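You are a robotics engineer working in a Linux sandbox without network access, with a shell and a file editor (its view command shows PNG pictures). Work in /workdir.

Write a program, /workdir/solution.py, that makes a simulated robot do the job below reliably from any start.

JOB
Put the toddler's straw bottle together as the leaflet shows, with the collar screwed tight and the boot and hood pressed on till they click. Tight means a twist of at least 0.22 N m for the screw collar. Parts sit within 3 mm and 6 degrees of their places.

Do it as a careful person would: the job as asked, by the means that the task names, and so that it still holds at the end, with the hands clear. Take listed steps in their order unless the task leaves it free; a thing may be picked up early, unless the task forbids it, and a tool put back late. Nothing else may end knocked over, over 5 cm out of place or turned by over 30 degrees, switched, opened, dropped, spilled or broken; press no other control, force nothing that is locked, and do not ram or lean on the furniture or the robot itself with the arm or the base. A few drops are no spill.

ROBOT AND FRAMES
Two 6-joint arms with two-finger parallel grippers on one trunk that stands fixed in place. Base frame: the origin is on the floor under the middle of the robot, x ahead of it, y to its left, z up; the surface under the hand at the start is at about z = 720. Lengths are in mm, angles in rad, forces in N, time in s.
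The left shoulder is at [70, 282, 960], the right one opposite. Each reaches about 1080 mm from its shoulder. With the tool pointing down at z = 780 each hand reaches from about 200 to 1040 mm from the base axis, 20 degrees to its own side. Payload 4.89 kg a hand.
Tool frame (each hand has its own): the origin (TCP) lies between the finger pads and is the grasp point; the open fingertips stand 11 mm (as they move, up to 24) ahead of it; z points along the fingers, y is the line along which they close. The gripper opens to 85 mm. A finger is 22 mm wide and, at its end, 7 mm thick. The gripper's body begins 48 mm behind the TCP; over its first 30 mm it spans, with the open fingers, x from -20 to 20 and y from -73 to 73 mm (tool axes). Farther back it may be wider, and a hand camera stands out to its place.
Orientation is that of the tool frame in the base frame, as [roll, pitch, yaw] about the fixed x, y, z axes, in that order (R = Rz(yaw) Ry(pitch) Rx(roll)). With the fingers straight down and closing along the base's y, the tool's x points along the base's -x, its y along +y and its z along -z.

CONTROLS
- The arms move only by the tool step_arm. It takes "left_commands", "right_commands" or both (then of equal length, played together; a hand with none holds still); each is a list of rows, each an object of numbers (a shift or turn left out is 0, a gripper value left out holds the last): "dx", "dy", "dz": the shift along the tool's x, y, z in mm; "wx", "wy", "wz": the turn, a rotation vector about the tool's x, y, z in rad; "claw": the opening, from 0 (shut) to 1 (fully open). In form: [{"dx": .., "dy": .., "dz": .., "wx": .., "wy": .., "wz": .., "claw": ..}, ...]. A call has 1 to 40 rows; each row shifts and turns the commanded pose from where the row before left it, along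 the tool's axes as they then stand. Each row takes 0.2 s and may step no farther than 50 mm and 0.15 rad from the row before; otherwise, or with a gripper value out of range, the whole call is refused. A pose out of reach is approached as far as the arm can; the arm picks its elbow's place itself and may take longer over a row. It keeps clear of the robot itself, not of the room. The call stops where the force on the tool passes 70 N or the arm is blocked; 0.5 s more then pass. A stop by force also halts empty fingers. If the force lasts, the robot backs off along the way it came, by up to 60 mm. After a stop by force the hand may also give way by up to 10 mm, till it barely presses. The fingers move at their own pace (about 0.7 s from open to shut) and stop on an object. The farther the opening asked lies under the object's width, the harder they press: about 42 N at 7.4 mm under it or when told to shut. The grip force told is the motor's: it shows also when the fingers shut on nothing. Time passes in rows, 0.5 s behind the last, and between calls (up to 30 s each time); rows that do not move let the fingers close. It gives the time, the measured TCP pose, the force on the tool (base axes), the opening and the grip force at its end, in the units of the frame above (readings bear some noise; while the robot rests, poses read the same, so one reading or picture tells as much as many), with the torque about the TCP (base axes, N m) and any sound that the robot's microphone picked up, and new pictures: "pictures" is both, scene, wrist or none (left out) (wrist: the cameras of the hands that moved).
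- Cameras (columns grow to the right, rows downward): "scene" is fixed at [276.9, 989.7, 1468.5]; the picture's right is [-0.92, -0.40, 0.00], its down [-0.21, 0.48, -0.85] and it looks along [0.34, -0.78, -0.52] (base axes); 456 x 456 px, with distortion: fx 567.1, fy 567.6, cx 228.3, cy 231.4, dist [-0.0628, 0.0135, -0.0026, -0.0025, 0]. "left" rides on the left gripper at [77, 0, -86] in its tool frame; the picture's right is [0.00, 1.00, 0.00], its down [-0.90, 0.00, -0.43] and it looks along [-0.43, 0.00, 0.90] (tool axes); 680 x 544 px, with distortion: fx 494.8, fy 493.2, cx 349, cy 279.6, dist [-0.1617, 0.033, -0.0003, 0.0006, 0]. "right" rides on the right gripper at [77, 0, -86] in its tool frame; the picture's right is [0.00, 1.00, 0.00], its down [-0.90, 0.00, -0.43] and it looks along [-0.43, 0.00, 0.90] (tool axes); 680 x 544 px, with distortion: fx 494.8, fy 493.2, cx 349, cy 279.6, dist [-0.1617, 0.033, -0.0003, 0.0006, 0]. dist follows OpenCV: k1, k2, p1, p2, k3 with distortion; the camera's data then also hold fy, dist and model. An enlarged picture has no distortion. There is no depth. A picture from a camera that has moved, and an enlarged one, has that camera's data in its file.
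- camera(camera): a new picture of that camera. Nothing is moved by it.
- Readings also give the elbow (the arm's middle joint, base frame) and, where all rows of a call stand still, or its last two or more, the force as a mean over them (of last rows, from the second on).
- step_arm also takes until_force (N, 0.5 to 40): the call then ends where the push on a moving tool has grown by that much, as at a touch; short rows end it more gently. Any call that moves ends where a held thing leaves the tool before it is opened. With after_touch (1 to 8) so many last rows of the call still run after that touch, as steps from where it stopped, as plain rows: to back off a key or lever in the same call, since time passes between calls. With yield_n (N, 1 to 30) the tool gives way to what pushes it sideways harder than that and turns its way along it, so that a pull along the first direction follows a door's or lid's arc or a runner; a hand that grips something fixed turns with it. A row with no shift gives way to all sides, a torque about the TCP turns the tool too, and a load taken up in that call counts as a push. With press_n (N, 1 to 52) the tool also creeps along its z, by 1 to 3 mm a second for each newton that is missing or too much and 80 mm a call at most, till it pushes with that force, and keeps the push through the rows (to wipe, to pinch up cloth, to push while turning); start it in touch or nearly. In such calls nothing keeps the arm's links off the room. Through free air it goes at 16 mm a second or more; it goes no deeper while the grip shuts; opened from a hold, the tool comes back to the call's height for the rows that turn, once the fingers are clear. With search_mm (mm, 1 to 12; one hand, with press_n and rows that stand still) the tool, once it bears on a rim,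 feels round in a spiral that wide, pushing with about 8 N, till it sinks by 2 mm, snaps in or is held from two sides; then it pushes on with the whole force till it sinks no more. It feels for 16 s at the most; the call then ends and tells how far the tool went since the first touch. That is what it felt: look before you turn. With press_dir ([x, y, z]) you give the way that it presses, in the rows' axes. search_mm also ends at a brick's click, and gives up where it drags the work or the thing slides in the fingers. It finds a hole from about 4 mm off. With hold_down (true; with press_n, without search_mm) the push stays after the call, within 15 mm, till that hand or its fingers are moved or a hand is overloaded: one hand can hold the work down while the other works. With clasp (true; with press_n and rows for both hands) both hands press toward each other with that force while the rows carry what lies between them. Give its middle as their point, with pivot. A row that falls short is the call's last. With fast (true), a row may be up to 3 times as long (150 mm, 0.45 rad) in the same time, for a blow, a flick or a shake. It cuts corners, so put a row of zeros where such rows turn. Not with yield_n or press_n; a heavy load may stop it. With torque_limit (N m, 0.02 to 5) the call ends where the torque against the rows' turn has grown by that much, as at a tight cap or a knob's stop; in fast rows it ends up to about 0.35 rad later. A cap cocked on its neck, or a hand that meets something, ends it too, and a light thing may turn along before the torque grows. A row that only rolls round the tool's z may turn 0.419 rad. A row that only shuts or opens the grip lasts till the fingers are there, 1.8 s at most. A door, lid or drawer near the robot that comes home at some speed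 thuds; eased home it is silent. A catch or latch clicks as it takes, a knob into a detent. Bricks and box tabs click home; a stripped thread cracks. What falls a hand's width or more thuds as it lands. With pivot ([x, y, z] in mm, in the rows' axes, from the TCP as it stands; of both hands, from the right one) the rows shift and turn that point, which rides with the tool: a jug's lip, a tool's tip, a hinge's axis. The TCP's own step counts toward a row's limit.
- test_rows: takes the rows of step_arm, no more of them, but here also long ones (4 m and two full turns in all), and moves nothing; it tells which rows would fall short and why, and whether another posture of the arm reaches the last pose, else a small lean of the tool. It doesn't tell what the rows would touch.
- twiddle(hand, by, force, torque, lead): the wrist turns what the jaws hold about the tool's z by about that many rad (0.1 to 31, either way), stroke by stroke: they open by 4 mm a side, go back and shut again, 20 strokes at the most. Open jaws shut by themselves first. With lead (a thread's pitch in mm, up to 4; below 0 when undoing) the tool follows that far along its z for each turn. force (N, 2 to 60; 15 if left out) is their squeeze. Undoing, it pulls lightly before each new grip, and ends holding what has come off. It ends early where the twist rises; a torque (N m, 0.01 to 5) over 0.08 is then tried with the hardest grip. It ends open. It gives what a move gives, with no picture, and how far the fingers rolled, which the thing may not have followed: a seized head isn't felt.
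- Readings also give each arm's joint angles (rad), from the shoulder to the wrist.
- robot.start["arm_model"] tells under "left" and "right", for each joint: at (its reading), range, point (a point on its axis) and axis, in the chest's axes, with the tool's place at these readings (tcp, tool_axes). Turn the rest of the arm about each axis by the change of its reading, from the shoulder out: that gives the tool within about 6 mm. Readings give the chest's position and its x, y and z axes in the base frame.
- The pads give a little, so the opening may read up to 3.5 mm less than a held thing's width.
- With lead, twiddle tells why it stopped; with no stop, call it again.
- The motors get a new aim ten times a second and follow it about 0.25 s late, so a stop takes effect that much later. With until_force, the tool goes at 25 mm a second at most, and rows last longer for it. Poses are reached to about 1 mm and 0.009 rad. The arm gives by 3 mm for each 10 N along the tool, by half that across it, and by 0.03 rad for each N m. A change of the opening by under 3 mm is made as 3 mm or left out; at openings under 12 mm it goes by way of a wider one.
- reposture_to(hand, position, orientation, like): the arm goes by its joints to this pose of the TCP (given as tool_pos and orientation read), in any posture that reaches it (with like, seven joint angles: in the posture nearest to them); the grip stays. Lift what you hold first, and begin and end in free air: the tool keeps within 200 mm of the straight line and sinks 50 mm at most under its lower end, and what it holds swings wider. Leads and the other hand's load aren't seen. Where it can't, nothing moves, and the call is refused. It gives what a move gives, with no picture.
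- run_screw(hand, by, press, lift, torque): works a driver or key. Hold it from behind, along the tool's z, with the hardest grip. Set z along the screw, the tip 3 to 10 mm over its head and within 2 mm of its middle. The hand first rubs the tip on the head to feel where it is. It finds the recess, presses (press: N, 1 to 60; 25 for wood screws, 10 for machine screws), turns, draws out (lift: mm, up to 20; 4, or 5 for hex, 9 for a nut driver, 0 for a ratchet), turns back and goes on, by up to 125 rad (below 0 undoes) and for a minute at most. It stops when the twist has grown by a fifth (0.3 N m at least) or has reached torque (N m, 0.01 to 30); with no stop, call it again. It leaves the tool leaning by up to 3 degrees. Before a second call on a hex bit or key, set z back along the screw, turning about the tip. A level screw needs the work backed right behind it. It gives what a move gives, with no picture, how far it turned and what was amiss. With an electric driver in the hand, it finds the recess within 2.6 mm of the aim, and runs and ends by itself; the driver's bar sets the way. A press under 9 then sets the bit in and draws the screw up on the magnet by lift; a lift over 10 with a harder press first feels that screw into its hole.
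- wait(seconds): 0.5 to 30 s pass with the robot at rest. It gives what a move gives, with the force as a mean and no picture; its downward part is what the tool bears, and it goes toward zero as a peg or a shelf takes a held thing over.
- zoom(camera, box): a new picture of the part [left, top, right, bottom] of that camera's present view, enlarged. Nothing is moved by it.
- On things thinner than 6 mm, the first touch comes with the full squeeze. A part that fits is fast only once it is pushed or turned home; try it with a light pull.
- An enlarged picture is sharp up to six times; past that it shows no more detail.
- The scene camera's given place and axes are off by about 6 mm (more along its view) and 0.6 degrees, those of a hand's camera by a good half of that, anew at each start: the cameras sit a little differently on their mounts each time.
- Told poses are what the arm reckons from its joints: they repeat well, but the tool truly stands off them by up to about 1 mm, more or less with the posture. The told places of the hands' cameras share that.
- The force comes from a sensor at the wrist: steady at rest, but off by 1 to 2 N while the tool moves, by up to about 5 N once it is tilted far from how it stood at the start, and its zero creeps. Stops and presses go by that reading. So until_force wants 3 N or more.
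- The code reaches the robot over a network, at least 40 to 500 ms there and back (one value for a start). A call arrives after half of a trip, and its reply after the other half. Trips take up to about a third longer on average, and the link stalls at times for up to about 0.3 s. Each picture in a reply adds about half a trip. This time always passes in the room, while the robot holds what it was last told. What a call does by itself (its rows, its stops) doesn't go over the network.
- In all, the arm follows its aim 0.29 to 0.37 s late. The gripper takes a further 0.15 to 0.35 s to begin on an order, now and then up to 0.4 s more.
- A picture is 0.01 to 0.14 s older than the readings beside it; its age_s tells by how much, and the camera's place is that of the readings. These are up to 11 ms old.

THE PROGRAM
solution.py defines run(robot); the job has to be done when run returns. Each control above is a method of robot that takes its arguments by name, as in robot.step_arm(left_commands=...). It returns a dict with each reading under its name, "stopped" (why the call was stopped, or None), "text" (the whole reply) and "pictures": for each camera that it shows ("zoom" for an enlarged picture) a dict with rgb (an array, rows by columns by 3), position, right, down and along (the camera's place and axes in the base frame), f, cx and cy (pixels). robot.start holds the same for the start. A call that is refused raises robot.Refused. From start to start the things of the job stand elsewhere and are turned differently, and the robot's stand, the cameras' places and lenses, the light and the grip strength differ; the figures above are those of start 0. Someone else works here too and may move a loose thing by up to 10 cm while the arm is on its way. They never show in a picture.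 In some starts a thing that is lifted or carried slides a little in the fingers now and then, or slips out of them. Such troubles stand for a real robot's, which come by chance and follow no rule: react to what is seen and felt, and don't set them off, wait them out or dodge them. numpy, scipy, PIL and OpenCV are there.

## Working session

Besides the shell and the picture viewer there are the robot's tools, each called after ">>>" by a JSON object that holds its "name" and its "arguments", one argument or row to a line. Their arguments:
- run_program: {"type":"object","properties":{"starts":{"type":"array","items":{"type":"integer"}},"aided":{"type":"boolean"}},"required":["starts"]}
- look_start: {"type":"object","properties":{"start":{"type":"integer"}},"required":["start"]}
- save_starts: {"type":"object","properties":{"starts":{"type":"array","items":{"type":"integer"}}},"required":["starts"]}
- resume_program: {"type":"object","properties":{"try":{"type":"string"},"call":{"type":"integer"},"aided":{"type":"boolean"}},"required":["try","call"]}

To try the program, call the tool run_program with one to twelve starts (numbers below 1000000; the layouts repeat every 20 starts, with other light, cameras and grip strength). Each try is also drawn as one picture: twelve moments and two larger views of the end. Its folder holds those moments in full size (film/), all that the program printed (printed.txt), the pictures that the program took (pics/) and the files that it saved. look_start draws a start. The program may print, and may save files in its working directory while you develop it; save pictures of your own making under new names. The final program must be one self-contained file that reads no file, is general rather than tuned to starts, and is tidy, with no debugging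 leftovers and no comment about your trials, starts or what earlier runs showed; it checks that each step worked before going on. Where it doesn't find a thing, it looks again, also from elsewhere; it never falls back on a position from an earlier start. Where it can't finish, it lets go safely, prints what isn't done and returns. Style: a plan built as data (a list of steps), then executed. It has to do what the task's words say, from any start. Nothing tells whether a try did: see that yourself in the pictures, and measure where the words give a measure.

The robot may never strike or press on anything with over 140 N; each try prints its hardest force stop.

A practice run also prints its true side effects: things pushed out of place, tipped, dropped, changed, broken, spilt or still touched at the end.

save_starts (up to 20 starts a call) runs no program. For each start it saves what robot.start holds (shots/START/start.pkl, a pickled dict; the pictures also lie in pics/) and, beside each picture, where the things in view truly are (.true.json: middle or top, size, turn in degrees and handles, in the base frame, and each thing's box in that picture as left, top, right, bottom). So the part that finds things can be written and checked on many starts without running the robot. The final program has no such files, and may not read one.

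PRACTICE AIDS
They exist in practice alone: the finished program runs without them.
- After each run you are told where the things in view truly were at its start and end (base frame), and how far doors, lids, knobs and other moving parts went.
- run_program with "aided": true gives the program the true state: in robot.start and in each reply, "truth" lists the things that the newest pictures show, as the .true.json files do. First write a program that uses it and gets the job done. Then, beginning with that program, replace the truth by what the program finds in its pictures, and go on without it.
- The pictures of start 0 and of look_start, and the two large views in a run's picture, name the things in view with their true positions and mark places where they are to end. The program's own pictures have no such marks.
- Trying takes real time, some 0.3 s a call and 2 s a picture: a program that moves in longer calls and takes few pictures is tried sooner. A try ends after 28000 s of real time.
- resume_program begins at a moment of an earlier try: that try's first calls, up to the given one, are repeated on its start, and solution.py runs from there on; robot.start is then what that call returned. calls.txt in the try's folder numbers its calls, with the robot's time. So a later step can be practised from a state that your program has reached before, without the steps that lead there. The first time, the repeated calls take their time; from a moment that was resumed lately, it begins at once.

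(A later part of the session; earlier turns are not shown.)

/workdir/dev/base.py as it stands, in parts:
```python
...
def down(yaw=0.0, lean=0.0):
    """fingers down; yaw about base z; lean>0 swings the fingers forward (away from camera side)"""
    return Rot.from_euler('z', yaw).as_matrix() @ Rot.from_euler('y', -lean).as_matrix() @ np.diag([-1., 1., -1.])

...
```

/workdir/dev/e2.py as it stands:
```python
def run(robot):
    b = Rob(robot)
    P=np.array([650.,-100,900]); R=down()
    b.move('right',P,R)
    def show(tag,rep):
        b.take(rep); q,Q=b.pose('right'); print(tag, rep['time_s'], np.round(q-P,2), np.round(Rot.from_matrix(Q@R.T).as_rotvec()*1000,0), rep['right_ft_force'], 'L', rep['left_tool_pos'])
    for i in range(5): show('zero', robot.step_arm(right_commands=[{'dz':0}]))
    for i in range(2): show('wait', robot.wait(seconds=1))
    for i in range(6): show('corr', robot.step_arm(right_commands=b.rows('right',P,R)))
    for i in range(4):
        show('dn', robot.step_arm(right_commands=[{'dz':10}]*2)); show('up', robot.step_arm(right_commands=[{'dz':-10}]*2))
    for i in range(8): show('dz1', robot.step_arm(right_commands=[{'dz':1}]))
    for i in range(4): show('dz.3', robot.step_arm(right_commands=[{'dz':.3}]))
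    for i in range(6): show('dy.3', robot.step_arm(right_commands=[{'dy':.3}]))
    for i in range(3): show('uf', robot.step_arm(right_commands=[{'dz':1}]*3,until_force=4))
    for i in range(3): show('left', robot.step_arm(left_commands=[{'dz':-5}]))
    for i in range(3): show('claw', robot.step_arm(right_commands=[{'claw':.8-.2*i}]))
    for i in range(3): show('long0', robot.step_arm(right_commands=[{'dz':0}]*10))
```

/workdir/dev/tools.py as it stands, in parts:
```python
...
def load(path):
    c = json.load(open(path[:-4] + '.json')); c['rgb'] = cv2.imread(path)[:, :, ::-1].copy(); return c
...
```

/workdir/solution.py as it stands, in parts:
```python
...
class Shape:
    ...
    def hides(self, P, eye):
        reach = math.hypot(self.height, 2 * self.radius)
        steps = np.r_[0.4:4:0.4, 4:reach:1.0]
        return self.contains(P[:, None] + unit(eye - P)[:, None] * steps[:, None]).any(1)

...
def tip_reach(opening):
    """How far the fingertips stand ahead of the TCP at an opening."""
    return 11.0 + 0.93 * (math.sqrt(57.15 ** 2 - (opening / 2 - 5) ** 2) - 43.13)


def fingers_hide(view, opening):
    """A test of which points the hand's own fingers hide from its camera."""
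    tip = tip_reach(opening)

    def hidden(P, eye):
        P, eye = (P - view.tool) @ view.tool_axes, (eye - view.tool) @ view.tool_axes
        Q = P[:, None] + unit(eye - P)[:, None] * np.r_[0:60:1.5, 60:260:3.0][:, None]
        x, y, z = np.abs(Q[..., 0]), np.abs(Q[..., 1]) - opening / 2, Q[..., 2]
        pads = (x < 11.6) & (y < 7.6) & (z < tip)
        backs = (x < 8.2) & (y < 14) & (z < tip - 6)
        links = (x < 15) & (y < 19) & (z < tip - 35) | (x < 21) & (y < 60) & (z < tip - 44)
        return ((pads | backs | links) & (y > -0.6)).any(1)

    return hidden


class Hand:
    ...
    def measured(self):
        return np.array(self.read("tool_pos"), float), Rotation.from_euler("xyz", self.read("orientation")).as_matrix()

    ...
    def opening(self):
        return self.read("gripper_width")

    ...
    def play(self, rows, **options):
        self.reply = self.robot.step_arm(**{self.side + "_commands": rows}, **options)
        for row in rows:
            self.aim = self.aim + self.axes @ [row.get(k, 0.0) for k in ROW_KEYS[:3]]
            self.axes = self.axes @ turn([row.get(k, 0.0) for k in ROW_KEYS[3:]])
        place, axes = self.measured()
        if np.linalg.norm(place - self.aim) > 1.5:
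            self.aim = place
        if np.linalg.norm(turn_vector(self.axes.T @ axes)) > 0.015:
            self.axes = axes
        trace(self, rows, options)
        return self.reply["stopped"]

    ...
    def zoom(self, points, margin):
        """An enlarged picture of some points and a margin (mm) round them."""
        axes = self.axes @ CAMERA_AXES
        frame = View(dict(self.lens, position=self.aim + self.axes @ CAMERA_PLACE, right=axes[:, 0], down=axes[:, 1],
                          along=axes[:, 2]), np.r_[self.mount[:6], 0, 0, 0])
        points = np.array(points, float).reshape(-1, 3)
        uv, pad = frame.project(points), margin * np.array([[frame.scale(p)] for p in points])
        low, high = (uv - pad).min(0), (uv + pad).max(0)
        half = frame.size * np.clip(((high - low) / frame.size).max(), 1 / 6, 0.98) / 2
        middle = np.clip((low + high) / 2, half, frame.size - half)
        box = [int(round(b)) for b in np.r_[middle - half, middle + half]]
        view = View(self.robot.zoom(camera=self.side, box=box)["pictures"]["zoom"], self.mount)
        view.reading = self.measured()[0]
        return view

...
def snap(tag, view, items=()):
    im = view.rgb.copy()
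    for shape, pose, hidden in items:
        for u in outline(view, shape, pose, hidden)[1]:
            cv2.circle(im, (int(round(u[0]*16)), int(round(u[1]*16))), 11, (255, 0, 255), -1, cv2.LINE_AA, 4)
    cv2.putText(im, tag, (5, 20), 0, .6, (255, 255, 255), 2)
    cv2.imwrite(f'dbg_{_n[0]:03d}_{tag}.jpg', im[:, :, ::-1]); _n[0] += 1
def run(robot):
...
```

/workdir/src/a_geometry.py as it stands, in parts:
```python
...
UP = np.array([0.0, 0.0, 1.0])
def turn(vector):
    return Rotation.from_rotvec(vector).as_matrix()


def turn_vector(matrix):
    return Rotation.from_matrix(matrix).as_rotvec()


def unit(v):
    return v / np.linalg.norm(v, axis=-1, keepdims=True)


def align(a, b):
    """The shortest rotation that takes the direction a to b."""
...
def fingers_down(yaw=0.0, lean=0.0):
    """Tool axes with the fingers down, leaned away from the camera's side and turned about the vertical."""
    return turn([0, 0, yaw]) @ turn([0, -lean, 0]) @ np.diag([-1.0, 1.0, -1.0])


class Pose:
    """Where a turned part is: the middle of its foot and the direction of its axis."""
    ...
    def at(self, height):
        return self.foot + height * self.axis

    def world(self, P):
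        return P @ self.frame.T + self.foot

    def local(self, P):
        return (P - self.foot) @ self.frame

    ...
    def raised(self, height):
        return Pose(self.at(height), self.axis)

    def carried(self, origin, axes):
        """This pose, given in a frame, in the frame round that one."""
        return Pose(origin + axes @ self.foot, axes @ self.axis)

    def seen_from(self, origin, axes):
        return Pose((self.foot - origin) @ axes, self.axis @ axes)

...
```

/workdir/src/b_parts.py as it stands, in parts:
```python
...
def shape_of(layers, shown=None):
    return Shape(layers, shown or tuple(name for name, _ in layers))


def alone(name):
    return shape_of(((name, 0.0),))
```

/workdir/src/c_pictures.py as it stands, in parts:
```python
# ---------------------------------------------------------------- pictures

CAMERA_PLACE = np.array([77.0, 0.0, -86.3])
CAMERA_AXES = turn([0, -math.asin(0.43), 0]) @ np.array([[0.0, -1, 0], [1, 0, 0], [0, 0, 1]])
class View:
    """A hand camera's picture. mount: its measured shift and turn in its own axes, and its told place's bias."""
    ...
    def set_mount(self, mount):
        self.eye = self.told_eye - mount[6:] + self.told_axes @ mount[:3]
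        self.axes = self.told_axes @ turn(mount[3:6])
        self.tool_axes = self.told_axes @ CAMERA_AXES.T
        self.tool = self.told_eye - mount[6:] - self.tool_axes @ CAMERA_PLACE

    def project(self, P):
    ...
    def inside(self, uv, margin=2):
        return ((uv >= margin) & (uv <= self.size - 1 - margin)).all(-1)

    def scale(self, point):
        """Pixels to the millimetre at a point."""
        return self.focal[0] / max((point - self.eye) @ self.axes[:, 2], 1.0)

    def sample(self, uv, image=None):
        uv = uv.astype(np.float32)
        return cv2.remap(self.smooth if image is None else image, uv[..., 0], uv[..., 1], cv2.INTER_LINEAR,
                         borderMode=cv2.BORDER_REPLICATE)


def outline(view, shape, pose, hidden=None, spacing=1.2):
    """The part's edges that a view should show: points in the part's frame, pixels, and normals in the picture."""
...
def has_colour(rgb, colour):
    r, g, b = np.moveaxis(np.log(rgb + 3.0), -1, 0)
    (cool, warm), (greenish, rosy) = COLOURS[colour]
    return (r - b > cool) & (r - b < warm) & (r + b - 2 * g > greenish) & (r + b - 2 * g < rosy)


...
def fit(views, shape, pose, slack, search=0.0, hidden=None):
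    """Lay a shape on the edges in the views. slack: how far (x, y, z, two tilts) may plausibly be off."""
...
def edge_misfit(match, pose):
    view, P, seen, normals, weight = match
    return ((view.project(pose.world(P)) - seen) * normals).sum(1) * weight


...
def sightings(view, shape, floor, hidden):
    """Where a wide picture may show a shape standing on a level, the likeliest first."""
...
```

```bash
cd /workdir; cat > src/d_hands.py <<'E'
# ---------------------------------------------------------------- the hands

FULL_OPENING = 85.0
ROW_KEYS = ("dx", "dy", "dz", "wx", "wy", "wz")


class Retry(Exception):
    """An attempt went wrong in a way that another one may mend."""


class Stuck(Exception):
    """The job cannot go on."""


def tip_reach(opening):
    """How far the fingertips stand ahead of the TCP at an opening."""
    return 11.0 + 0.93 * (math.sqrt(57.15 ** 2 - (opening / 2 - 5) ** 2) - 43.13)


def hand_balls(opening):
    """Balls (x, y, z, radius) in the tool frame that cover the fingers, the gripper's body and its camera."""
    fingers = [(0, side * (opening / 2 + 3), z, 12) for side in (-1, 1) for z in (tip_reach(opening) - 10, -10, -30)]
    body = [(0, y, -68, 24) for y in (-52, -26, 0, 26, 52)]
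    return np.array(fingers + body + [(0, 0, -125, 50), (42, 0, -100, 25), (80, 0, -98, 30)], float)


def fingers_hide(view, opening):
    """A test of which points the hand's own fingers hide from its camera."""
    tip = tip_reach(opening)

    def hidden(P, eye):
        P, eye = (P - view.tool) @ view.tool_axes, (eye - view.tool) @ view.tool_axes
        Q = P[:, None] + unit(eye - P)[:, None] * np.r_[0:60:1.5, 60:260:3.0][:, None]
        x, y, z = np.abs(Q[..., 0]), np.abs(Q[..., 1]) - opening / 2, Q[..., 2]
        pads = (x < 11.6) & (y < 7.6) & (z < tip)
        backs = (x < 8.2) & (y < 14) & (z < tip - 6)
        links = (x < 15) & (y < 19) & (z < tip - 35) | (x < 21) & (y < 60) & (z < tip - 44)
        return ((pads | backs | links) & (y > -0.6)).any(1)

    return hidden


@dataclass
class Load:
    """A part in the fingers: its pose in the tool frame and the opening that holds it."""

    name: str
    pose: Pose
    opening: float


class Hand:
    """One arm: keeps track of its commanded pose and its load, moves in straight lines and takes pictures."""

    def __init__(self, robot, side):
        self.robot, self.side = robot, side
        self.mount = np.zeros(9)
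        self.lens = robot.camera(camera=side)["pictures"][side]
        self.reply = robot.start
        self.aim, self.axes = self.measured()
        self.load = None
        self.sounds = ""

    def read(self, name):
        return self.reply[self.side + "_" + name]

    def measured(self):
        return np.array(self.read("tool_pos"), float), Rotation.from_euler("xyz", self.read("orientation")).as_matrix()

    @property
    def opening(self):
        return self.read("gripper_width")

    @property
    def yaw(self):
        return math.atan2(-self.axes[0, 1], self.axes[1, 1])

    def play(self, rows, **options):
        """Run rows and tell why they stopped, if they did."""
        self.reply = self.robot.step_arm(**{self.side + "_commands": rows}, **options)
        self.sounds += str(self.reply.get("heard", ""))
        stopped = self.reply["stopped"]
        for row in rows:
            self.aim = self.aim + self.axes @ [row.get(k, 0.0) for k in ROW_KEYS[:3]]
            self.axes = self.axes @ turn([row.get(k, 0.0) for k in ROW_KEYS[3:]])
        place, axes = self.measured()
        if np.linalg.norm(place - self.aim) > 1.5:
            self.aim = place
        if np.linalg.norm(turn_vector(self.axes.T @ axes)) > 0.015:
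            self.axes = axes
        if self.load and ("left the tool" in (stopped or "") or self.opening < self.load.opening - 3):
            name, self.load = self.load.name, None
            raise Retry(f"the {name} slipped out of the fingers")
        return stopped

    def move(self, place, axes=None, step=35.0, **options):
        """Go straight to a pose and tell why the hand stopped short, if it did."""
        swing = np.zeros(3) if axes is None else turn_vector(self.axes.T @ axes)
        shift = (np.array(place, float) - self.aim) @ self.axes
        count = max(1, math.ceil(np.linalg.norm(shift) / step), math.ceil(np.linalg.norm(swing) / 0.14))
        rows = [dict(zip(ROW_KEYS, map(float, np.r_[shift @ turn(swing * i / count), swing] / count)))
                for i in range(count)]
        for first in range(0, count, 40):
            stopped = self.play(rows[first:first + 40], **options)
            if stopped:
                return stopped
        return None

    def lift(self, by, step=35.0, **options):
        return self.move(self.aim + by * UP, None, step, **options)

    def claw(self, opening):
        self.play([{"claw": float(np.clip(opening / FULL_OPENING, 0, 1))}])

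    def release(self, gap=12.0):
        self.load = None
        self.claw(self.opening + gap)

    def wide(self):
        return View(self.robot.camera(camera=self.side)["pictures"][self.side], self.mount)

    def zoom(self, points, margin):
        """An enlarged picture of some points and a margin (mm) round them."""
        axes = self.axes @ CAMERA_AXES
        frame = View(dict(self.lens, position=self.aim + self.axes @ CAMERA_PLACE, right=axes[:, 0], down=axes[:, 1],
                          along=axes[:, 2]), np.r_[self.mount[:6], 0, 0, 0])
        points = np.array(points, float).reshape(-1, 3)
        uv, pad = frame.project(points), margin * np.array([[frame.scale(p)] for p in points])
        low, high = (uv - pad).min(0), (uv + pad).max(0)
        half = frame.size * np.clip(((high - low) / frame.size).max(), 1 / 6, 0.98) / 2
        middle = np.clip((low + high) / 2, half, frame.size - half)
        box = [int(round(b)) for b in np.r_[middle - half, middle + half]]
        view = View(self.robot.zoom(camera=self.side, box=box)["pictures"]["zoom"], self.mount)
        view.reading = self.measured()[0]
        return view

    def hidden(self, view):
        """A test of which points the fingers and their load hide in a view."""
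        fingers = fingers_hide(view, self.opening)
        if self.load is None:
            return fingers
        shape, pose = alone(self.load.name), self.load.pose.carried(view.tool, view.tool_axes)
        return lambda P, eye: fingers(P, eye) | shape.hides(pose.local(P), pose.local(eye), 220)

    def measure(self, shape, pose, slack, search=0.0, depth=math.inf):
        """Zoom in on a shape, or on so much of its top, and lay it on the picture."""
        shown = np.vstack(list(shape.shown.values()))
        radius, top = shown.max(0)
        view = self.zoom([pose.at(max(shown[:, 1].min(), top - depth)), pose.at(top)], radius + 6 + search)
        return fit([view], shape, pose, slack, search, self.hidden(view))

    def check_load(self):
        """Measure how the load sits in the fingers now; returns its pose in the base frame."""
        shape, held = alone(self.load.name), self.load.pose
        for margin, tilts in ((3.0, (0.0,)), (14.0, (0.0, 0.15, -0.15, 0.3, -0.3, 0.5, -0.5))):
            guess = held.carried(self.aim, self.axes)
            view = self.zoom([guess.foot, guess.at(shape.height)], shape.radius + 6 + margin)
            pads = np.array([0, 0, tip_reach(self.opening) - 6])
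            guesses = [Pose(pads + turn([0, tilt, 0]) @ (held.foot - pads), turn([0, tilt, 0]) @ held.axis)
                       for tilt in tilts]
            best = max((fit([view], shape, guess.carried(view.tool, view.tool_axes), [3, 3, 3, 0.06, 0.06], margin,
                            fingers_hide(view, self.opening)) for guess in guesses), key=lambda f: f.score)
            if best.score > 0.85:
                break
        if not best.sure:
            raise Retry(f"the {self.load.name} does not show in the fingers")
        self.load.pose = best.pose.seen_from(view.tool, view.tool_axes)
        return best.pose


def eye_pose(point, distance, yaw=0.0, lean=0.0):
    """The tool pose from which a hand's camera looks straight at a point."""
    axes = fingers_down(yaw, lean)
    return point - axes @ (CAMERA_PLACE + distance * CAMERA_AXES[:, 2]), axes


def solve_mount(shape, pose, views):
    """How a hand's camera sits, from several views of one upright part: the mount, the part's pose and the misfit."""
    bias = np.mean([v.told_eye - v.told_axes @ CAMERA_AXES.T @ CAMERA_PLACE - v.reading for v in views], axis=0)
    x = np.zeros(9)
    for search in (12.0, 0.0):
        for view in views:
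            view.set_mount(np.r_[x[:6], bias])
        fits = [fit([v], shape, Pose(pose.foot + x[6:]), [10, 10, 5, 0.01, 0.01], search) for v in views]
        matches = [(view, P, view.project(f.pose.world(P)), normals, weight)
                   for f in fits if f.sure for view, P, _, normals, weight in f.matches]
        if len(matches) < len(views) - 1:
            return np.zeros(9), pose, math.inf

        def misfit(x):
            errors = [x / [4, 4, 4, 0.012, 0.012, 0.012, 30, 30, 3]]
            for match in matches:
                view, weight = match[0], match[4]
                view.set_mount(np.r_[x[:6], bias])
                errors.append(edge_misfit(match, Pose(pose.foot + x[6:]))
                              / (0.107 * view.scale(pose.foot) * np.linalg.norm(weight)))
            return np.concatenate(errors)

        result = least_squares(misfit, x, x_scale="jac")
        x = result.x
    return np.r_[x[:6], bias], Pose(pose.foot + x[6:]), math.sqrt(2 * result.cost / len(matches))


E
cat >> src/c_pictures.py <<'E'


def nearest_turn(angle, near, period):
    """The angle, give or take whole periods, that lies nearest to another."""
    return near + (angle - near + period / 2) % period - period / 2


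def handles_bearing(view, pose):
    """The bearing, give or take half a turn, in which the handles stand out from their ring at a pose."""
    a, r = np.meshgrid(np.radians(np.arange(0, 360, 0.5)), np.arange(31.0, 45.0))
    uv = view.project(pose.world(np.stack([r * np.cos(a), r * np.sin(a), 3 + 0 * a], -1)))
    yellow = (has_colour(view.sample(uv), "yellow") & view.inside(uv)).mean(0) ** 2
    mean = (yellow * np.exp(2j * a[0])).sum()
    if abs(mean) < max(8.0, 0.6 * yellow.sum()):
        raise Retry("the handles do not show which way they point")
    return np.angle(mean) / 2


def print_bearing(view, pose):
    """The bearing, give or take a quarter turn, that the handles are to have by the sheep printed on the bottle."""
    eye = pose.local(view.eye)
    a, z = np.meshgrid(math.atan2(eye[1], eye[0]) + np.radians(np.arange(-56, 56, 0.5)), np.arange(63.0, 66.1, 0.5))
    grey = view.sample(view.project(pose.world(np.stack([27 * np.cos(a), 27 * np.sin(a), z], -1)))).mean((0, 2))
    heads = grey < 0.55 * np.median(grey)
    mean = np.exp(4j * a[0, heads]).sum()
    return np.angle(mean) / 4 - math.radians(21) if abs(mean) > max(8.0, 0.7 * heads.sum()) else None


E
cat > src/e_job.py <<'E'
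# ---------------------------------------------------------------- the job

TABLE = 720.0
PARKING = {"left": (430.0, 380.0, 1060.0), "right": (430.0, -380.0, 1060.0)}
LOOKOUTS = {"left": (770.0, 220.0), "right": (780.0, -160.0)}
FURTHER_LOOKOUTS = ((680, 30), (800, 30), (560, 180), (560, -180), (720, 400), (720, -380), (430, 0))
GAUGING_VIEWS = ((380, 0, 0), (290, 1.3, 0), (220, 0, 0), (290, -1.3, 0), (290, 0, -0.35), (260, 0, 0.45))
HANDLES_BEARING = math.radians(75)  # leaves the left hand room to hold the bottle under the handles
UPRIGHT = (0.003, 0.003)
TIGHT = 0.36
ATTEMPTS = 6


class Job:
    """What is known of the table, and the skills that the plan is made of."""

    def __init__(self, robot):
        self.hands = {side: Hand(robot, side) for side in PARKING}
        self.loose = {}
        self.layers = (("boot", 0.0),)
        self.stack = None
        self.bearing = HANDLES_BEARING

    # ---- getting about

    def obstacles(self, skip=None):
        """Upright cylinders (x, y, radius, top) round everything known to stand on the table."""
        things = [(name, pose) for name, pose in self.loose.items() if name != skip]
        if self.stack is not None and skip != "stack":
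            things += [(name, self.stack.raised(z)) for name, z in self.layers]
        return np.array([(*pose.at(alone(name).height * s)[:2], max(alone(name).radius, PARTS[name].hang[1]),
                          max(pose.foot[2] + alone(name).radius * math.sin(pose.tilt), pose.at(alone(name).height)[2]))
                         for name, pose in things for s in (0, 0.5, 1)] + [(0, 0, 0, TABLE)])

    def clearance(self, place, axes, opening, skip=None):
        balls, things = hand_balls(opening), self.obstacles(skip)
        centres = place + balls[:, :3] @ axes.T
        beside = np.linalg.norm(centres[:, None, :2] - things[:, :2], axis=-1) - things[:, 2]
        above = centres[:, 2:] - things[:, 3]
        return (np.hypot(beside.clip(0), above.clip(0)) - balls[:, 3:]).min()

    def travel(self, hand, place, axes):
        """Go to a pose: up, across above everything on the table, and down."""
        below = 40.0
        if hand.load:
            below = max(below, hand.load.pose.foot[2] + PARTS[hand.load.name].hang[0] + 5)
        legs = [(place, axes)]
        if np.linalg.norm((place - hand.aim)[:2]) > 12 or np.linalg.norm(turn_vector(hand.axes.T @ axes)) > 0.1:
            level = max(self.obstacles()[:, 3].max(), TABLE + 150) + below + 20
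            legs = [(np.r_[hand.aim[:2], level], None)] * bool(hand.aim[2] < level - 1)
            legs += [(np.r_[place[:2], level], axes)] * bool(place[2] < level - 1) + [(place, axes)]
        for leg in legs:
            if hand.move(*leg):
                raise Retry(f"the {hand.side} hand was stopped on its way")
        if np.linalg.norm(hand.aim - place) > 10:
            raise Retry(f"the {hand.side} hand does not reach its place")

    def park(self, hand):
        if np.linalg.norm(hand.aim - PARKING[hand.side]) > 5:
            self.travel(hand, np.array(PARKING[hand.side]), fingers_down())

    def use(self, side):
        """The hand of a side, with the other one out of its way."""
        for hand in self.hands.values():
            if hand.side != side:
                self.park(hand)
        return self.hands[side]

    def look_at(self, hand, point, distance, yaw=0.0, lean=0.0):
        """Point the camera at a point, from as near to a distance as there is room for."""
        while True:
            place, axes = eye_pose(point, distance, yaw, lean)
            if self.clearance(place, axes, hand.opening) > 15:
                return self.travel(hand, place, axes)
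            distance += 15

    # ---- finding things

    def spot(self, hand, view, shape, rests):
        """A shape's pose if a wide picture shows it and an enlarged one bears that out."""
        for rest in rests:
            for guess in sightings(view, shape, TABLE + rest, hand.hidden(view))[:3]:
                found = hand.measure(shape, guess.pose, [6, 6, 3, 0.03, 0.03], 5.0)
                if found.score > 0.75:
                    return found.pose
        return None

    def search(self, hand, shape, rests, near=None):
        """Look for a shape from one lookout after another, first where it was last seen."""
        points = [LOOKOUTS[hand.side], *LOOKOUTS.values(), *FURTHER_LOOKOUTS]
        views = [(near.foot[:2], 0.0)] * (near is not None) + [(p, 0.0) for p in dict.fromkeys(points)]
        for point, yaw in views + [(p, 0.9) for p in LOOKOUTS.values()]:
            self.look_at(hand, np.r_[point, TABLE], 450, yaw, -0.3)
            pose = self.spot(hand, hand.wide(), shape, rests)
            if pose is not None:
                return pose
        raise Stuck(f"the {shape.layers[-1][0]} is nowhere to be seen")

    def find_stack(self, hand):
        self.stack = Pose(self.search(hand, shape_of(self.layers), PARTS["boot"].rests, self.stack).foot)

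    def survey(self, step):
        """Note where the parts on a hand's side stand."""
        hand = self.use(step.side)
        self.look_at(hand, np.r_[LOOKOUTS[step.side], TABLE], 450, 0.0, -0.3)
        view = hand.wide()
        for name in step.parts:
            pose = self.spot(hand, view, alone(name), PARTS[name].rests[:1])
            if pose is not None:
                self.loose[name] = pose

    def gauge_camera(self, step):
        """Measure how a hand's camera sits on its mount, with the boot as the target."""
        hand = self.use(step.side)
        self.find_stack(hand)
        shape, views = alone("boot"), []
        middle = self.stack.at(shape.height / 2)
        for distance, yaw, lean in GAUGING_VIEWS:
            self.look_at(hand, middle, distance, yaw, lean)
            views.append(hand.zoom(middle, shape.radius + 16))
        mount, pose, misfit = solve_mount(shape, self.stack, views)
        if misfit > 2.5:
            raise Retry("the pictures of the boot do not agree")
        hand.mount, self.stack = mount, pose

    def locate(self, hand, name):
        """Bring the hand over a loose part and measure its pose from there."""
        shape = alone(name)
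        hand.claw(2 * shape.radius + 20)
        for _ in range(3):
            if name not in self.loose:
                self.loose[name] = self.search(hand, shape, PARTS[name].rests)
            pose = self.loose[name]
            place, axes = pose.at(shape.height) + 75 * UP, fingers_down()
            while self.clearance(place, axes, hand.opening) < 15:
                place = place + 10 * UP
            self.travel(hand, place, axes)
            found = hand.measure(shape, pose, [8, 8, 3, 0.01, 0.01], 10.0, depth=150)
            if found.sure:
                self.loose[name] = found.pose
                return found
            self.loose[name] = self.search(hand, shape, PARTS[name].rests, self.loose.pop(name))
        raise Retry(f"the {name} cannot be measured")

    # ---- taking and fitting a part

    def take(self, hand, step, attempt):
        """Grip a loose part and lift it; returns the tool's yaw for fitting it."""
        name = step.parts[0]
        part, found = PARTS[name], self.locate(hand, name)
        pose, (tip, width, squeeze) = found.pose, part.grip
        by_wall = width < alone(name).radius / 2
        opening = width + (9.5 if by_wall else 12)
        yaws, turn_by = [0.0, 0.5, -0.5, 1.0, -1.0, 1.5, -1.5], 0.0
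        if name == "handles":
            bearing = nearest_turn(handles_bearing(hand.zoom(pose.foot, 50), pose), self.bearing, math.pi)
            yaws, turn_by = [bearing, bearing - math.pi], self.bearing - bearing
        elif name == "bottle" and "handles" in self.loose:
            turn_by = self.handles_turn
        elif by_wall:
            yaws = [-1.57, 1.57, -1.0, 1.0, 0.0]

        def grip_pose(yaw):
            axes = fingers_down(yaw)
            return pose.at(tip + tip_reach(width)) + by_wall * 22.0 * axes[:, 1], axes

        yaws.sort(key=lambda yaw: -min(self.clearance(*grip_pose(yaw), opening, name), 20.0))
        yaw = yaws[attempt // 2 % 2 if len(yaws) > 2 else 0]
        place, axes = grip_pose(yaw)
        hand.claw(opening)
        self.travel(hand, np.r_[place[:2], max(hand.aim[2], place[2] + 30)], axes)
        clear = pose.at(alone(name).height)[2] + tip_reach(opening) + 12
        blocked = hand.move(np.r_[place[:2], clear]) or hand.move(place + 4 * by_wall * UP, step=8, until_force=5)
        if blocked:
            raise Retry(f"the fingers met something on their way to the {name}")
        if by_wall:
            hand.move(place - 2.5 * UP, step=1, until_force=3)
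        hand.claw(width - squeeze)
        if abs(hand.opening - width) > 3.2:
            raise Retry(f"the fingers did not shut on the {name}")
        hand.load = Load(name, pose.seen_from(*hand.measured()), hand.opening)
        hand.lift(6, step=2)
        hand.lift(30, step=15)
        hand.check_load()
        return yaw + turn_by

    def carry_pose(self, hand, height, yaw):
        """The tool pose that has its load upright on the stack's axis, with its foot at a height."""
        axes = fingers_down(yaw)
        axes = align(axes @ hand.load.pose.axis, UP) @ axes
        return self.stack.at(height) - axes @ hand.load.pose.foot, axes

    def sight_stack(self, hand, step, yaw):
        """Carry the load over the stack and measure where the stack's top is."""
        guide = shape_of(self.layers, (step.guide,))
        for _ in range(3):
            place, axes = self.carry_pose(hand, step.entry + max(50.0, PARTS[hand.load.name].hang[0] + 15), yaw)
            self.travel(hand, place - 25 * axes[:, 0], axes)
            found = hand.measure(guide, self.stack, [5, 5, 1, *UPRIGHT], 6.0, depth=35)
            if found.sure:
                self.stack = Pose(found.pose.at(step.entry) - step.entry * UP)
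                return
            self.find_stack(hand)
        raise Retry("the top of the stack cannot be measured")

    def insert(self, hand, step, yaw):
        """Lower the load into its place on the stack till it bears there."""
        name = hand.load.name
        seat, guide = PARTS[name].seat + PARTS[name].proud, shape_of(self.layers, (step.guide,))
        self.sight_stack(hand, step, yaw)
        hand.check_load()
        hand.move(np.r_[self.carry_pose(hand, 0, yaw)[0][:2], hand.aim[2]], self.carry_pose(hand, 0, yaw)[1])
        for _ in range(6):
            if hand.move(*self.carry_pose(hand, step.entry + 10, yaw), step=10, until_force=4):
                hand.lift(20)
            held = hand.check_load()
            found = hand.measure(guide, self.stack, [1, 1, 0.1, 0.001, 0.001], depth=35)
            if not found.sure:
                self.sight_stack(hand, step, yaw)
                continue
            error = found.pose.at(step.entry + 2) - held.foot
            if held.tilt > 0.03 or np.linalg.norm(error[:2]) > 3:
                continue
            rise = hand.measured()[0][2] - (held.foot[2] - self.stack.foot[2])
            hand.move(hand.aim + error, step=4, until_force=4)
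            touched = hand.lift(seat - step.entry - 7, step=2 if step.entry - seat < 50 else 4, until_force=3.5)
            height = hand.measured()[0][2] - rise
            if touched and height < (step.entry + 1.5 if step.dropped_in else seat + 2.2):
                return
            hand.lift(step.entry + 10 - height, step=8)
        raise Retry(f"the {name} does not go into its place")

    def inspect(self, hand, name, height):
        """Look from above whether a part that was let go sits on the stack at a height."""
        shape = shape_of(self.layers + ((name, height),), (name,))
        hand.move(self.stack.at(shape.height + 70), step=15)
        hand.claw(72)
        found = hand.measure(shape, self.stack, [2, 2, 3, 0.04, 0.04], 3.0, depth=35)
        error = found.pose.at(shape.height) - self.stack.at(shape.height)
        if found.sure:
            self.loose[name] = found.pose.raised(height)
        if not found.sure or np.linalg.norm(error[:2]) > 2.5 or abs(error[2]) > 2.2 or found.pose.tilt > 0.08:
            raise Retry(f"the {name} does not sit in its place")
        return found

    def press_till_click(self, hand, name):
        for force in (15, 25, 35, 42, 50):
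            hand.play([{"dz": 0.0}] * 8, press_n=force)
            if "snap" in hand.sounds:
                return
        raise Retry(f"the {name} did not click")

    def leave(self, hand, name, height):
        hand.release(7.5 if name == "ring" else 12)
        hand.lift(45, step=15)
        return self.inspect(hand, name, height)

    def add(self, step, finish):
        """Take a part, bring it into its place, finish it off there and count it to the stack."""
        hand, name = self.use(step.side), step.parts[0]
        hand.sounds = ""
        self.insert(hand, step, self.take(hand, step, self.attempt))
        finish(hand, name)
        del self.loose[name]
        self.layers += ((name, PARTS[name].seat),)

    # ---- the ways in which parts are finished off

    def lay_in(self, step):
        self.add(step, lambda hand, name: self.leave(hand, name, PARTS[name].seat))

    def press_in(self, step):
        def finish(hand, name):
            self.press_till_click(hand, name)
            self.leave(hand, name, PARTS[name].seat)

        self.add(step, finish)

    def set_on(self, step):
        self.add(step, lambda hand, name: self.leave(hand, name, PARTS[name].seat + PARTS[name].proud))

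    def read_print(self, step):
        """Work out from the bottle's print which way the handles are to point."""
        hand, bottle = self.use(step.side), self.stack.raised(PARTS["bottle"].seat)
        self.look_at(hand, bottle.at(65), 330, 0.0, 0.5)
        bearing = print_bearing(hand.zoom(bottle.at(65), 35), bottle)
        if bearing is not None:
            self.bearing = nearest_turn(bearing, HANDLES_BEARING, math.pi / 2)

    def measure_stack(self, hand, shown):
        """Look at the stack from above and measure the pose of some of its parts."""
        shape = shape_of(self.layers, shown)
        hand.claw(72)
        for _ in range(2):
            self.travel(hand, self.stack.at(shape.height + 70), fingers_down())
            found = hand.measure(shape, self.stack, [4, 4, 3, 0.02, 0.02], 6.0, depth=45)
            if found.sure:
                return found.pose
            self.find_stack(hand)
        raise Retry("the stack cannot be measured")

    def hold_bottle(self, step):
        """Grip the bottle from the side, with the fingers under its handles."""
        hand = self.use(step.side)
        self.measure_stack(hand, ("collar",))
        ring = self.stack.raised(PARTS["handles"].seat)
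        self.bearing = nearest_turn(handles_bearing(hand.zoom(ring.foot, 50), ring), HANDLES_BEARING, math.pi)
        axes = fingers_down(self.bearing - math.pi / 2, math.radians(63))
        back = -70 * unit(axes[:, 2] * [1, 1, 0]) - 8 * axes[:, 2]
        hand.claw(63)
        self.travel(hand, self.stack.at(182) + back, axes)
        if hand.move(self.stack.at(82) + back, step=20, until_force=5):
            raise Retry("the holding hand met something on its way down")
        found = hand.measure(shape_of(self.layers, ("boot", "bottle")), self.stack, [3, 3, 0.5, 0.002, 0.002], 3.0)
        if not found.sure:
            raise Retry("the bottle does not show ahead of the holding hand")
        self.stack = Pose(found.pose.at(82) - 82 * UP)
        self.retreat = hand.aim
        if hand.move(self.stack.at(82) - 8 * axes[:, 2], step=10, until_force=4):
            raise Retry("the holding hand met something at the bottle")
        hand.claw(40)
        if abs(hand.opening - 54) > 3:
            raise Retry("the holding hand did not shut on the bottle")

    def let_bottle_go(self, step):
        self.park(self.hands["right"])
        hand = self.hands[step.side]
        hand.claw(63)
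        hand.move(self.retreat, step=15)
        hand.lift(100)
        self.retreat = None

    def screw_tight(self, step):
        """Turn the collar down stroke by stroke and tighten it by the twist that the wrist feels."""
        hand, name = self.hands[step.side], step.parts[0]
        part, shape = PARTS[name], shape_of(self.layers, (name,))
        tip, width, _ = part.grip
        pose, turned = self.stack.raised(part.proud), 0.0
        for _ in range(10):
            hand.claw(width + 10)
            self.travel(hand, pose.at(part.seat + tip + tip_reach(width) + 3), fingers_down(1.5))
            found = hand.measure(shape, pose, [2, 2, 3, 0.01, 0.01], 3.0)
            if not found.sure:
                raise Retry("the collar does not show between the fingers")
            pose = found.pose
            hand.move(pose.at(part.seat + tip + tip_reach(width)))
            hand.play([{}] * 3)
            zero = hand.read("moment")[2]
            hand.claw(width - 22)
            stopped = hand.play([{"wz": 0.125}] * 24, press_n=5, torque_limit=0.1)
            turned += 1.5 - hand.yaw
            pose = pose.raised(-4 * (1.5 - hand.yaw) / (2 * math.pi))
            if stopped and self.tighten(hand, zero):
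                hand.release()
                hand.lift(45, step=15)
                return
        raise Retry("the collar does not come tight")

    def tighten(self, hand, zero):
        twists = []
        for _ in range(25):
            hand.play([{"wz": 0.025}, {}, {}])
            twists.append(hand.read("moment")[2] - zero)
            if len(twists) > 1 and min(twists[-2:]) > TIGHT:
                return True
        return False

    def press_on(self, step):
        """Press the top part home with the shut fingers."""
        hand, name = self.use(step.side), step.parts[0]
        top = self.measure_stack(hand, (name,)).at(shape_of(self.layers).height) + tip_reach(0) * UP
        hand.claw(0)
        hand.move(top + 8 * UP, fingers_down())
        hand.sounds = ""
        if not hand.move(top - 6 * UP, step=2, until_force=4):
            raise Retry(f"the fingers missed the {name}")
        self.press_till_click(hand, name)
        hand.lift(30, step=6)

    def clear_away(self):
        for hand in self.hands.values():
            self.park(hand)

    def recover(self):
        for hand in self.hands.values():
            hand.load = None

    def carry_out(self, step):
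        for self.attempt in range(ATTEMPTS):
            try:
                return step.skill(self, step)
            except Retry as trouble:
                print(f"{step.title}: {trouble}")
                raise Stuck(str(trouble))
                self.recover()
        raise Stuck("too many attempts failed")

    handles_turn = math.radians(-20)


E
cat > src/f_plan.py <<'E'
# ---------------------------------------------------------------- the plan

@dataclass(frozen=True)
class Step:
    title: str
    skill: object
    side: str
    parts: tuple = ()
    guide: str = ""  # the part of the stack by which the hand aims
    entry: float = 0.0  # height over the boot's foot at which the part's foot meets the stack
    dropped_in: bool = False  # the fingers have no room to bring it all the way down


PLAN = (
    Step("gauge the right camera", Job.gauge_camera, "right"),
    Step("find the lid's parts", Job.survey, "right", ("disc", "straw", "spout", "collar", "hood")),
    Step("gauge the left camera", Job.gauge_camera, "left"),
    Step("find the body's parts", Job.survey, "left", ("bottle", "handles", "ring")),
    Step("press the bottle into the boot", Job.press_in, "left", ("bottle",), "boot", 26),
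    Step("look at the bottle's print", Job.read_print, "left"),
    Step("put the handles on", Job.lay_in, "left", ("handles",), "bottle", 135),
    Step("put the neck ring on", Job.lay_in, "left", ("ring",), "bottle", 135, dropped_in=True),
    Step("put the disc in", Job.lay_in, "right", ("disc",), "bottle", 135),
    Step("put the straw in", Job.lay_in, "right", ("straw",), "disc", 148),
    Step("put the spout on", Job.lay_in, "right", ("spout",), "disc", 160),
    Step("put the collar on", Job.set_on, "right", ("collar",), "spout", 180),
    Step("hold the bottle", Job.hold_bottle, "left"),
    Step("screw the collar tight", Job.screw_tight, "right", ("collar",)),
    Step("let the bottle go", Job.let_bottle_go, "left"),
    Step("put the hood on", Job.set_on, "right", ("hood",), "collar", 180),
    Step("press the hood till it clicks", Job.press_on, "right", ("hood",)),
)


def run(robot):
    job, todo = Job(robot), list(PLAN)
    try:
        while todo:
            job.carry_out(todo[0])
            todo.pop(0)
        print("The bottle is put together.")
    except (Stuck, robot.Refused) as trouble:
        print(f"Stopped: {trouble}. Not done: {'; '.join(step.title for step in todo)}.")
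        return
    job.clear_away()
E
cat > dev/debug.py <<'E'


# ================================================================ development only
import pickle, time
np.set_printoptions(suppress=True, linewidth=200, precision=2)
_n = [0]
_log = open('log.txt', 'w')
def log(*a):
    _log.write(' '.join(str(x) for x in a) + '\n'); _log.flush()
_calls = [0]
def snap(tag, view, items=()):
    im = view.rgb.copy()
    for shape, pose, hidden in items:
        for u in outline(view, shape, pose, hidden)[1]:
            cv2.circle(im, (int(round(u[0]*16)), int(round(u[1]*16))), 11, (255, 0, 255), -1, cv2.LINE_AA, 4)
    cv2.putText(im, f'{_n[0]} {tag}', (5, 20), 0, .6, (255, 255, 255), 2)
    cv2.imwrite(f'dbg_{_n[0]:03d}_{tag}.jpg', im[:, :, ::-1], [1, 80]); _n[0] += 1
    return _n[0] - 1
class _Robot:
    def __init__(self, robot): self._r = robot; self.start = robot.start; self.Refused = robot.Refused
    def __getattr__(self, name):
        def call(**kw):
            r = getattr(self._r, name)(**kw); _calls[0] += 1
            if name == 'step_arm':
                side = 'left' if 'left_commands' in kw else 'right'; rows = kw[side + '_commands']
                opt = {k: v for k, v in kw.items() if 'commands' not in k}
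                log(f"  c{_calls[0]} t{r['time_s']} {side[0]} n{len(rows)} {opt or ''} p{r[side+'_tool_pos']} o{np.array(r[side+'_orientation'])} F{r[side+'_ft_force']} Mz{r[side+'_moment'][2]} w{r[side+'_gripper_width']} {(r['stopped'] or '')[:75]} {r.get('heard', '')}")
            return r
        return call
_measure = Hand.measure
def _m(self, shape, pose, slack, search=0.0, depth=math.inf):
    f = _measure(self, shape, pose, slack, search, depth); v = self._view; name = '+'.join(shape.shown)[:20]
    k = snap('see_' + name, v, [(shape, f.pose, self.hidden(v))]); top = max(p[:, 1].max() for p in shape.shown.values())
    log(f'  #{k} see {name} {f.pose.foot} dtop {f.pose.at(top) - pose.at(top)} ax {f.pose.axis[:2] * 1000} sup {f.support:.2f} fill {f.fill:.2f}')
    return f
Hand.measure = _m
_zoom = Hand.zoom
def _z(self, points, margin):
    self._view = _zoom(self, points, margin); return self._view
Hand.zoom = _z
_check = Hand.check_load
def _c(self):
    name = self.load.name
    try:
        p = _check(self)
    except Retry:
        snap('lost_' + name, self._view); raise
    k = snap('held_' + name, self._view, [(alone(name), p, fingers_hide(self._view, self.opening))])
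    f = fit([self._view], alone(name), p, [1, 1, 1, .01, .01], 0, fingers_hide(self._view, self.opening))
    log(f'  #{k} held {name} {p.foot} ax {p.axis[:2] * 1000} in tool {self.load.pose.foot} {self.load.pose.axis[:2] * 1000} sup {f.support:.2f} fill {f.fill:.2f}')
    return p
Hand.check_load = _c
_solve = solve_mount
def solve_mount(shape, pose, views):
    r = _solve(shape, pose, views); log('  mount', r[0][:3], r[0][3:6] * 1000, r[0][6:], r[1].foot, r[2]); return r
_hb, _pb = handles_bearing, print_bearing
def handles_bearing(view, pose, *a):
    snap('bearing', view); r = _hb(view, pose, *a); log('  handles bearing', math.degrees(r)); return r
def print_bearing(view, pose):
    snap('print', view); r = _pb(view, pose); log('  print bearing', r and math.degrees(r)); return r
_carry = Job.carry_out
def _co(self, step):
    log(f'== {step.title} (call {_calls[0]})'); self._step = step
    state = dict(loose={k: (p.foot, p.axis) for k, p in self.loose.items()}, layers=self.layers, stack=None if self.stack is None else self.stack.foot,
                 bearing=self.bearing, mounts={s: h.mount for s, h in self.hands.items()}, call=_calls[0], index=PLAN.index(step) if step in PLAN else -1)
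    pickle.dump(state, open(f'state_{_calls[0]:04d}.pkl', 'wb'))
    return _carry(self, step)
Job.carry_out = _co
_print = print
def print(*a):
    log('!!', *a); _print(f'c{_calls[0]}', *a)
_run = run
def run(robot):
    t = time.process_time(); _run(_Robot(robot)); log('cpu', time.process_time() - t)
E
cat > build.sh <<'E'
#!/bin/bash
cd /workdir
cat src/[a-f]_*.py > solution.py
for x in "$@"; do cat dev/$x.py >> solution.py; done
python -m pyflakes solution.py 2>/dev/null | head; python -c "import ast;ast.parse(open('solution.py').read())"
E
chmod +x build.sh; sed -i 's/views = \[(near.foot\[:2\], 0.0)\] \* (near is not None) + /views = ([(near.foot[:2], 0.0)] if near else []) + /' src/e_job.py; tail -5 src/a_geometry.py | cat -A | tail -4; ./build.sh debug; wc solution.py
```

```text
    def tilt(self):$
        return math.acos(np.clip(self.axis[2], -1, 1))$
$
$
 1185  6726 55563 solution.py
```

>>> {"name": "run_program", "arguments": {
  "starts": [1]
}}

```text
start 1: the program ran to its end; ended at 244 s after 195 calls; force stops 0; side effects: sippy seal is still touched; picture: runs/019_start1/film.png
truly, at the start (base frame, mm): bottle boot middle [679.0, 22.0, 733.0], turned -142.0 degrees; handle ring middle [829.0, 206.0, 760.0], turned -85.0 degrees; neck ring middle [708.0, 161.0, 734.0], turned 5.0 degrees; straw disc middle [668.0, -155.0, 736.0], turned 3.0 degrees; valve straw middle [833.0, -237.0, 795.0], turned 3.0 degrees; drinking spout middle [673.0, -244.0, 745.0], turned 3.0 degrees; toddler bottle middle [700.0, 256.0, 789.0], turned -85.0 degrees; screw collar middle [748.0, -151.0, 740.0], turned 3.0 degrees; spout hood middle [830.0, -152.0, 745.0], turned 3.0 degrees; lid parts tray middle [750.0, -196.0, 742.0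], turned -87.0 degrees; straw bottle tray middle [764.0, 211.0, 756.0], turned -85.0 degrees
truly, at the end (base frame, mm): bottle boot middle [681.0, 22.0, 733.0], turned -142.0 degrees; handle ring middle [681.0, 21.0, 803.0], turned -99.0 degrees; neck ring middle [681.0, -3.0, 906.0], turned 4.0 degrees; straw disc middle [668.0, -155.0, 736.0], turned 3.0 degrees; valve straw middle [833.0, -237.0, 795.0], turned 3.0 degrees; drinking spout middle [673.0, -244.0, 745.0], turned 3.0 degrees; toddler bottle middle [681.0, 22.0, 790.0], turned -101.0 degrees; screw collar middle [748.0, -151.0, 740.0], turned 3.0 degrees; spout hood middle [830.0, -152.0, 745.0], turned 3.0 degrees; lid parts tray middle [750.0, -196.0, 742.0], turned -87.0 degrees; straw bottle tray middle [764.0, 211.0, 756.0], turned -85.0 degrees; straw bottle leaflet middle [1010.0, 0.0, 853.0], turned -90.0 degrees
c195 put the neck ring on: the ring does not go into its place
c195 Stopped: the ring does not go into its place. Not done: put the neck ring on; put the disc in; put the straw in; put the spout on; put the collar on; hold the bottle; screw the collar tight; let the bottle go; put the hood on; press the hood till it clicks.
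```

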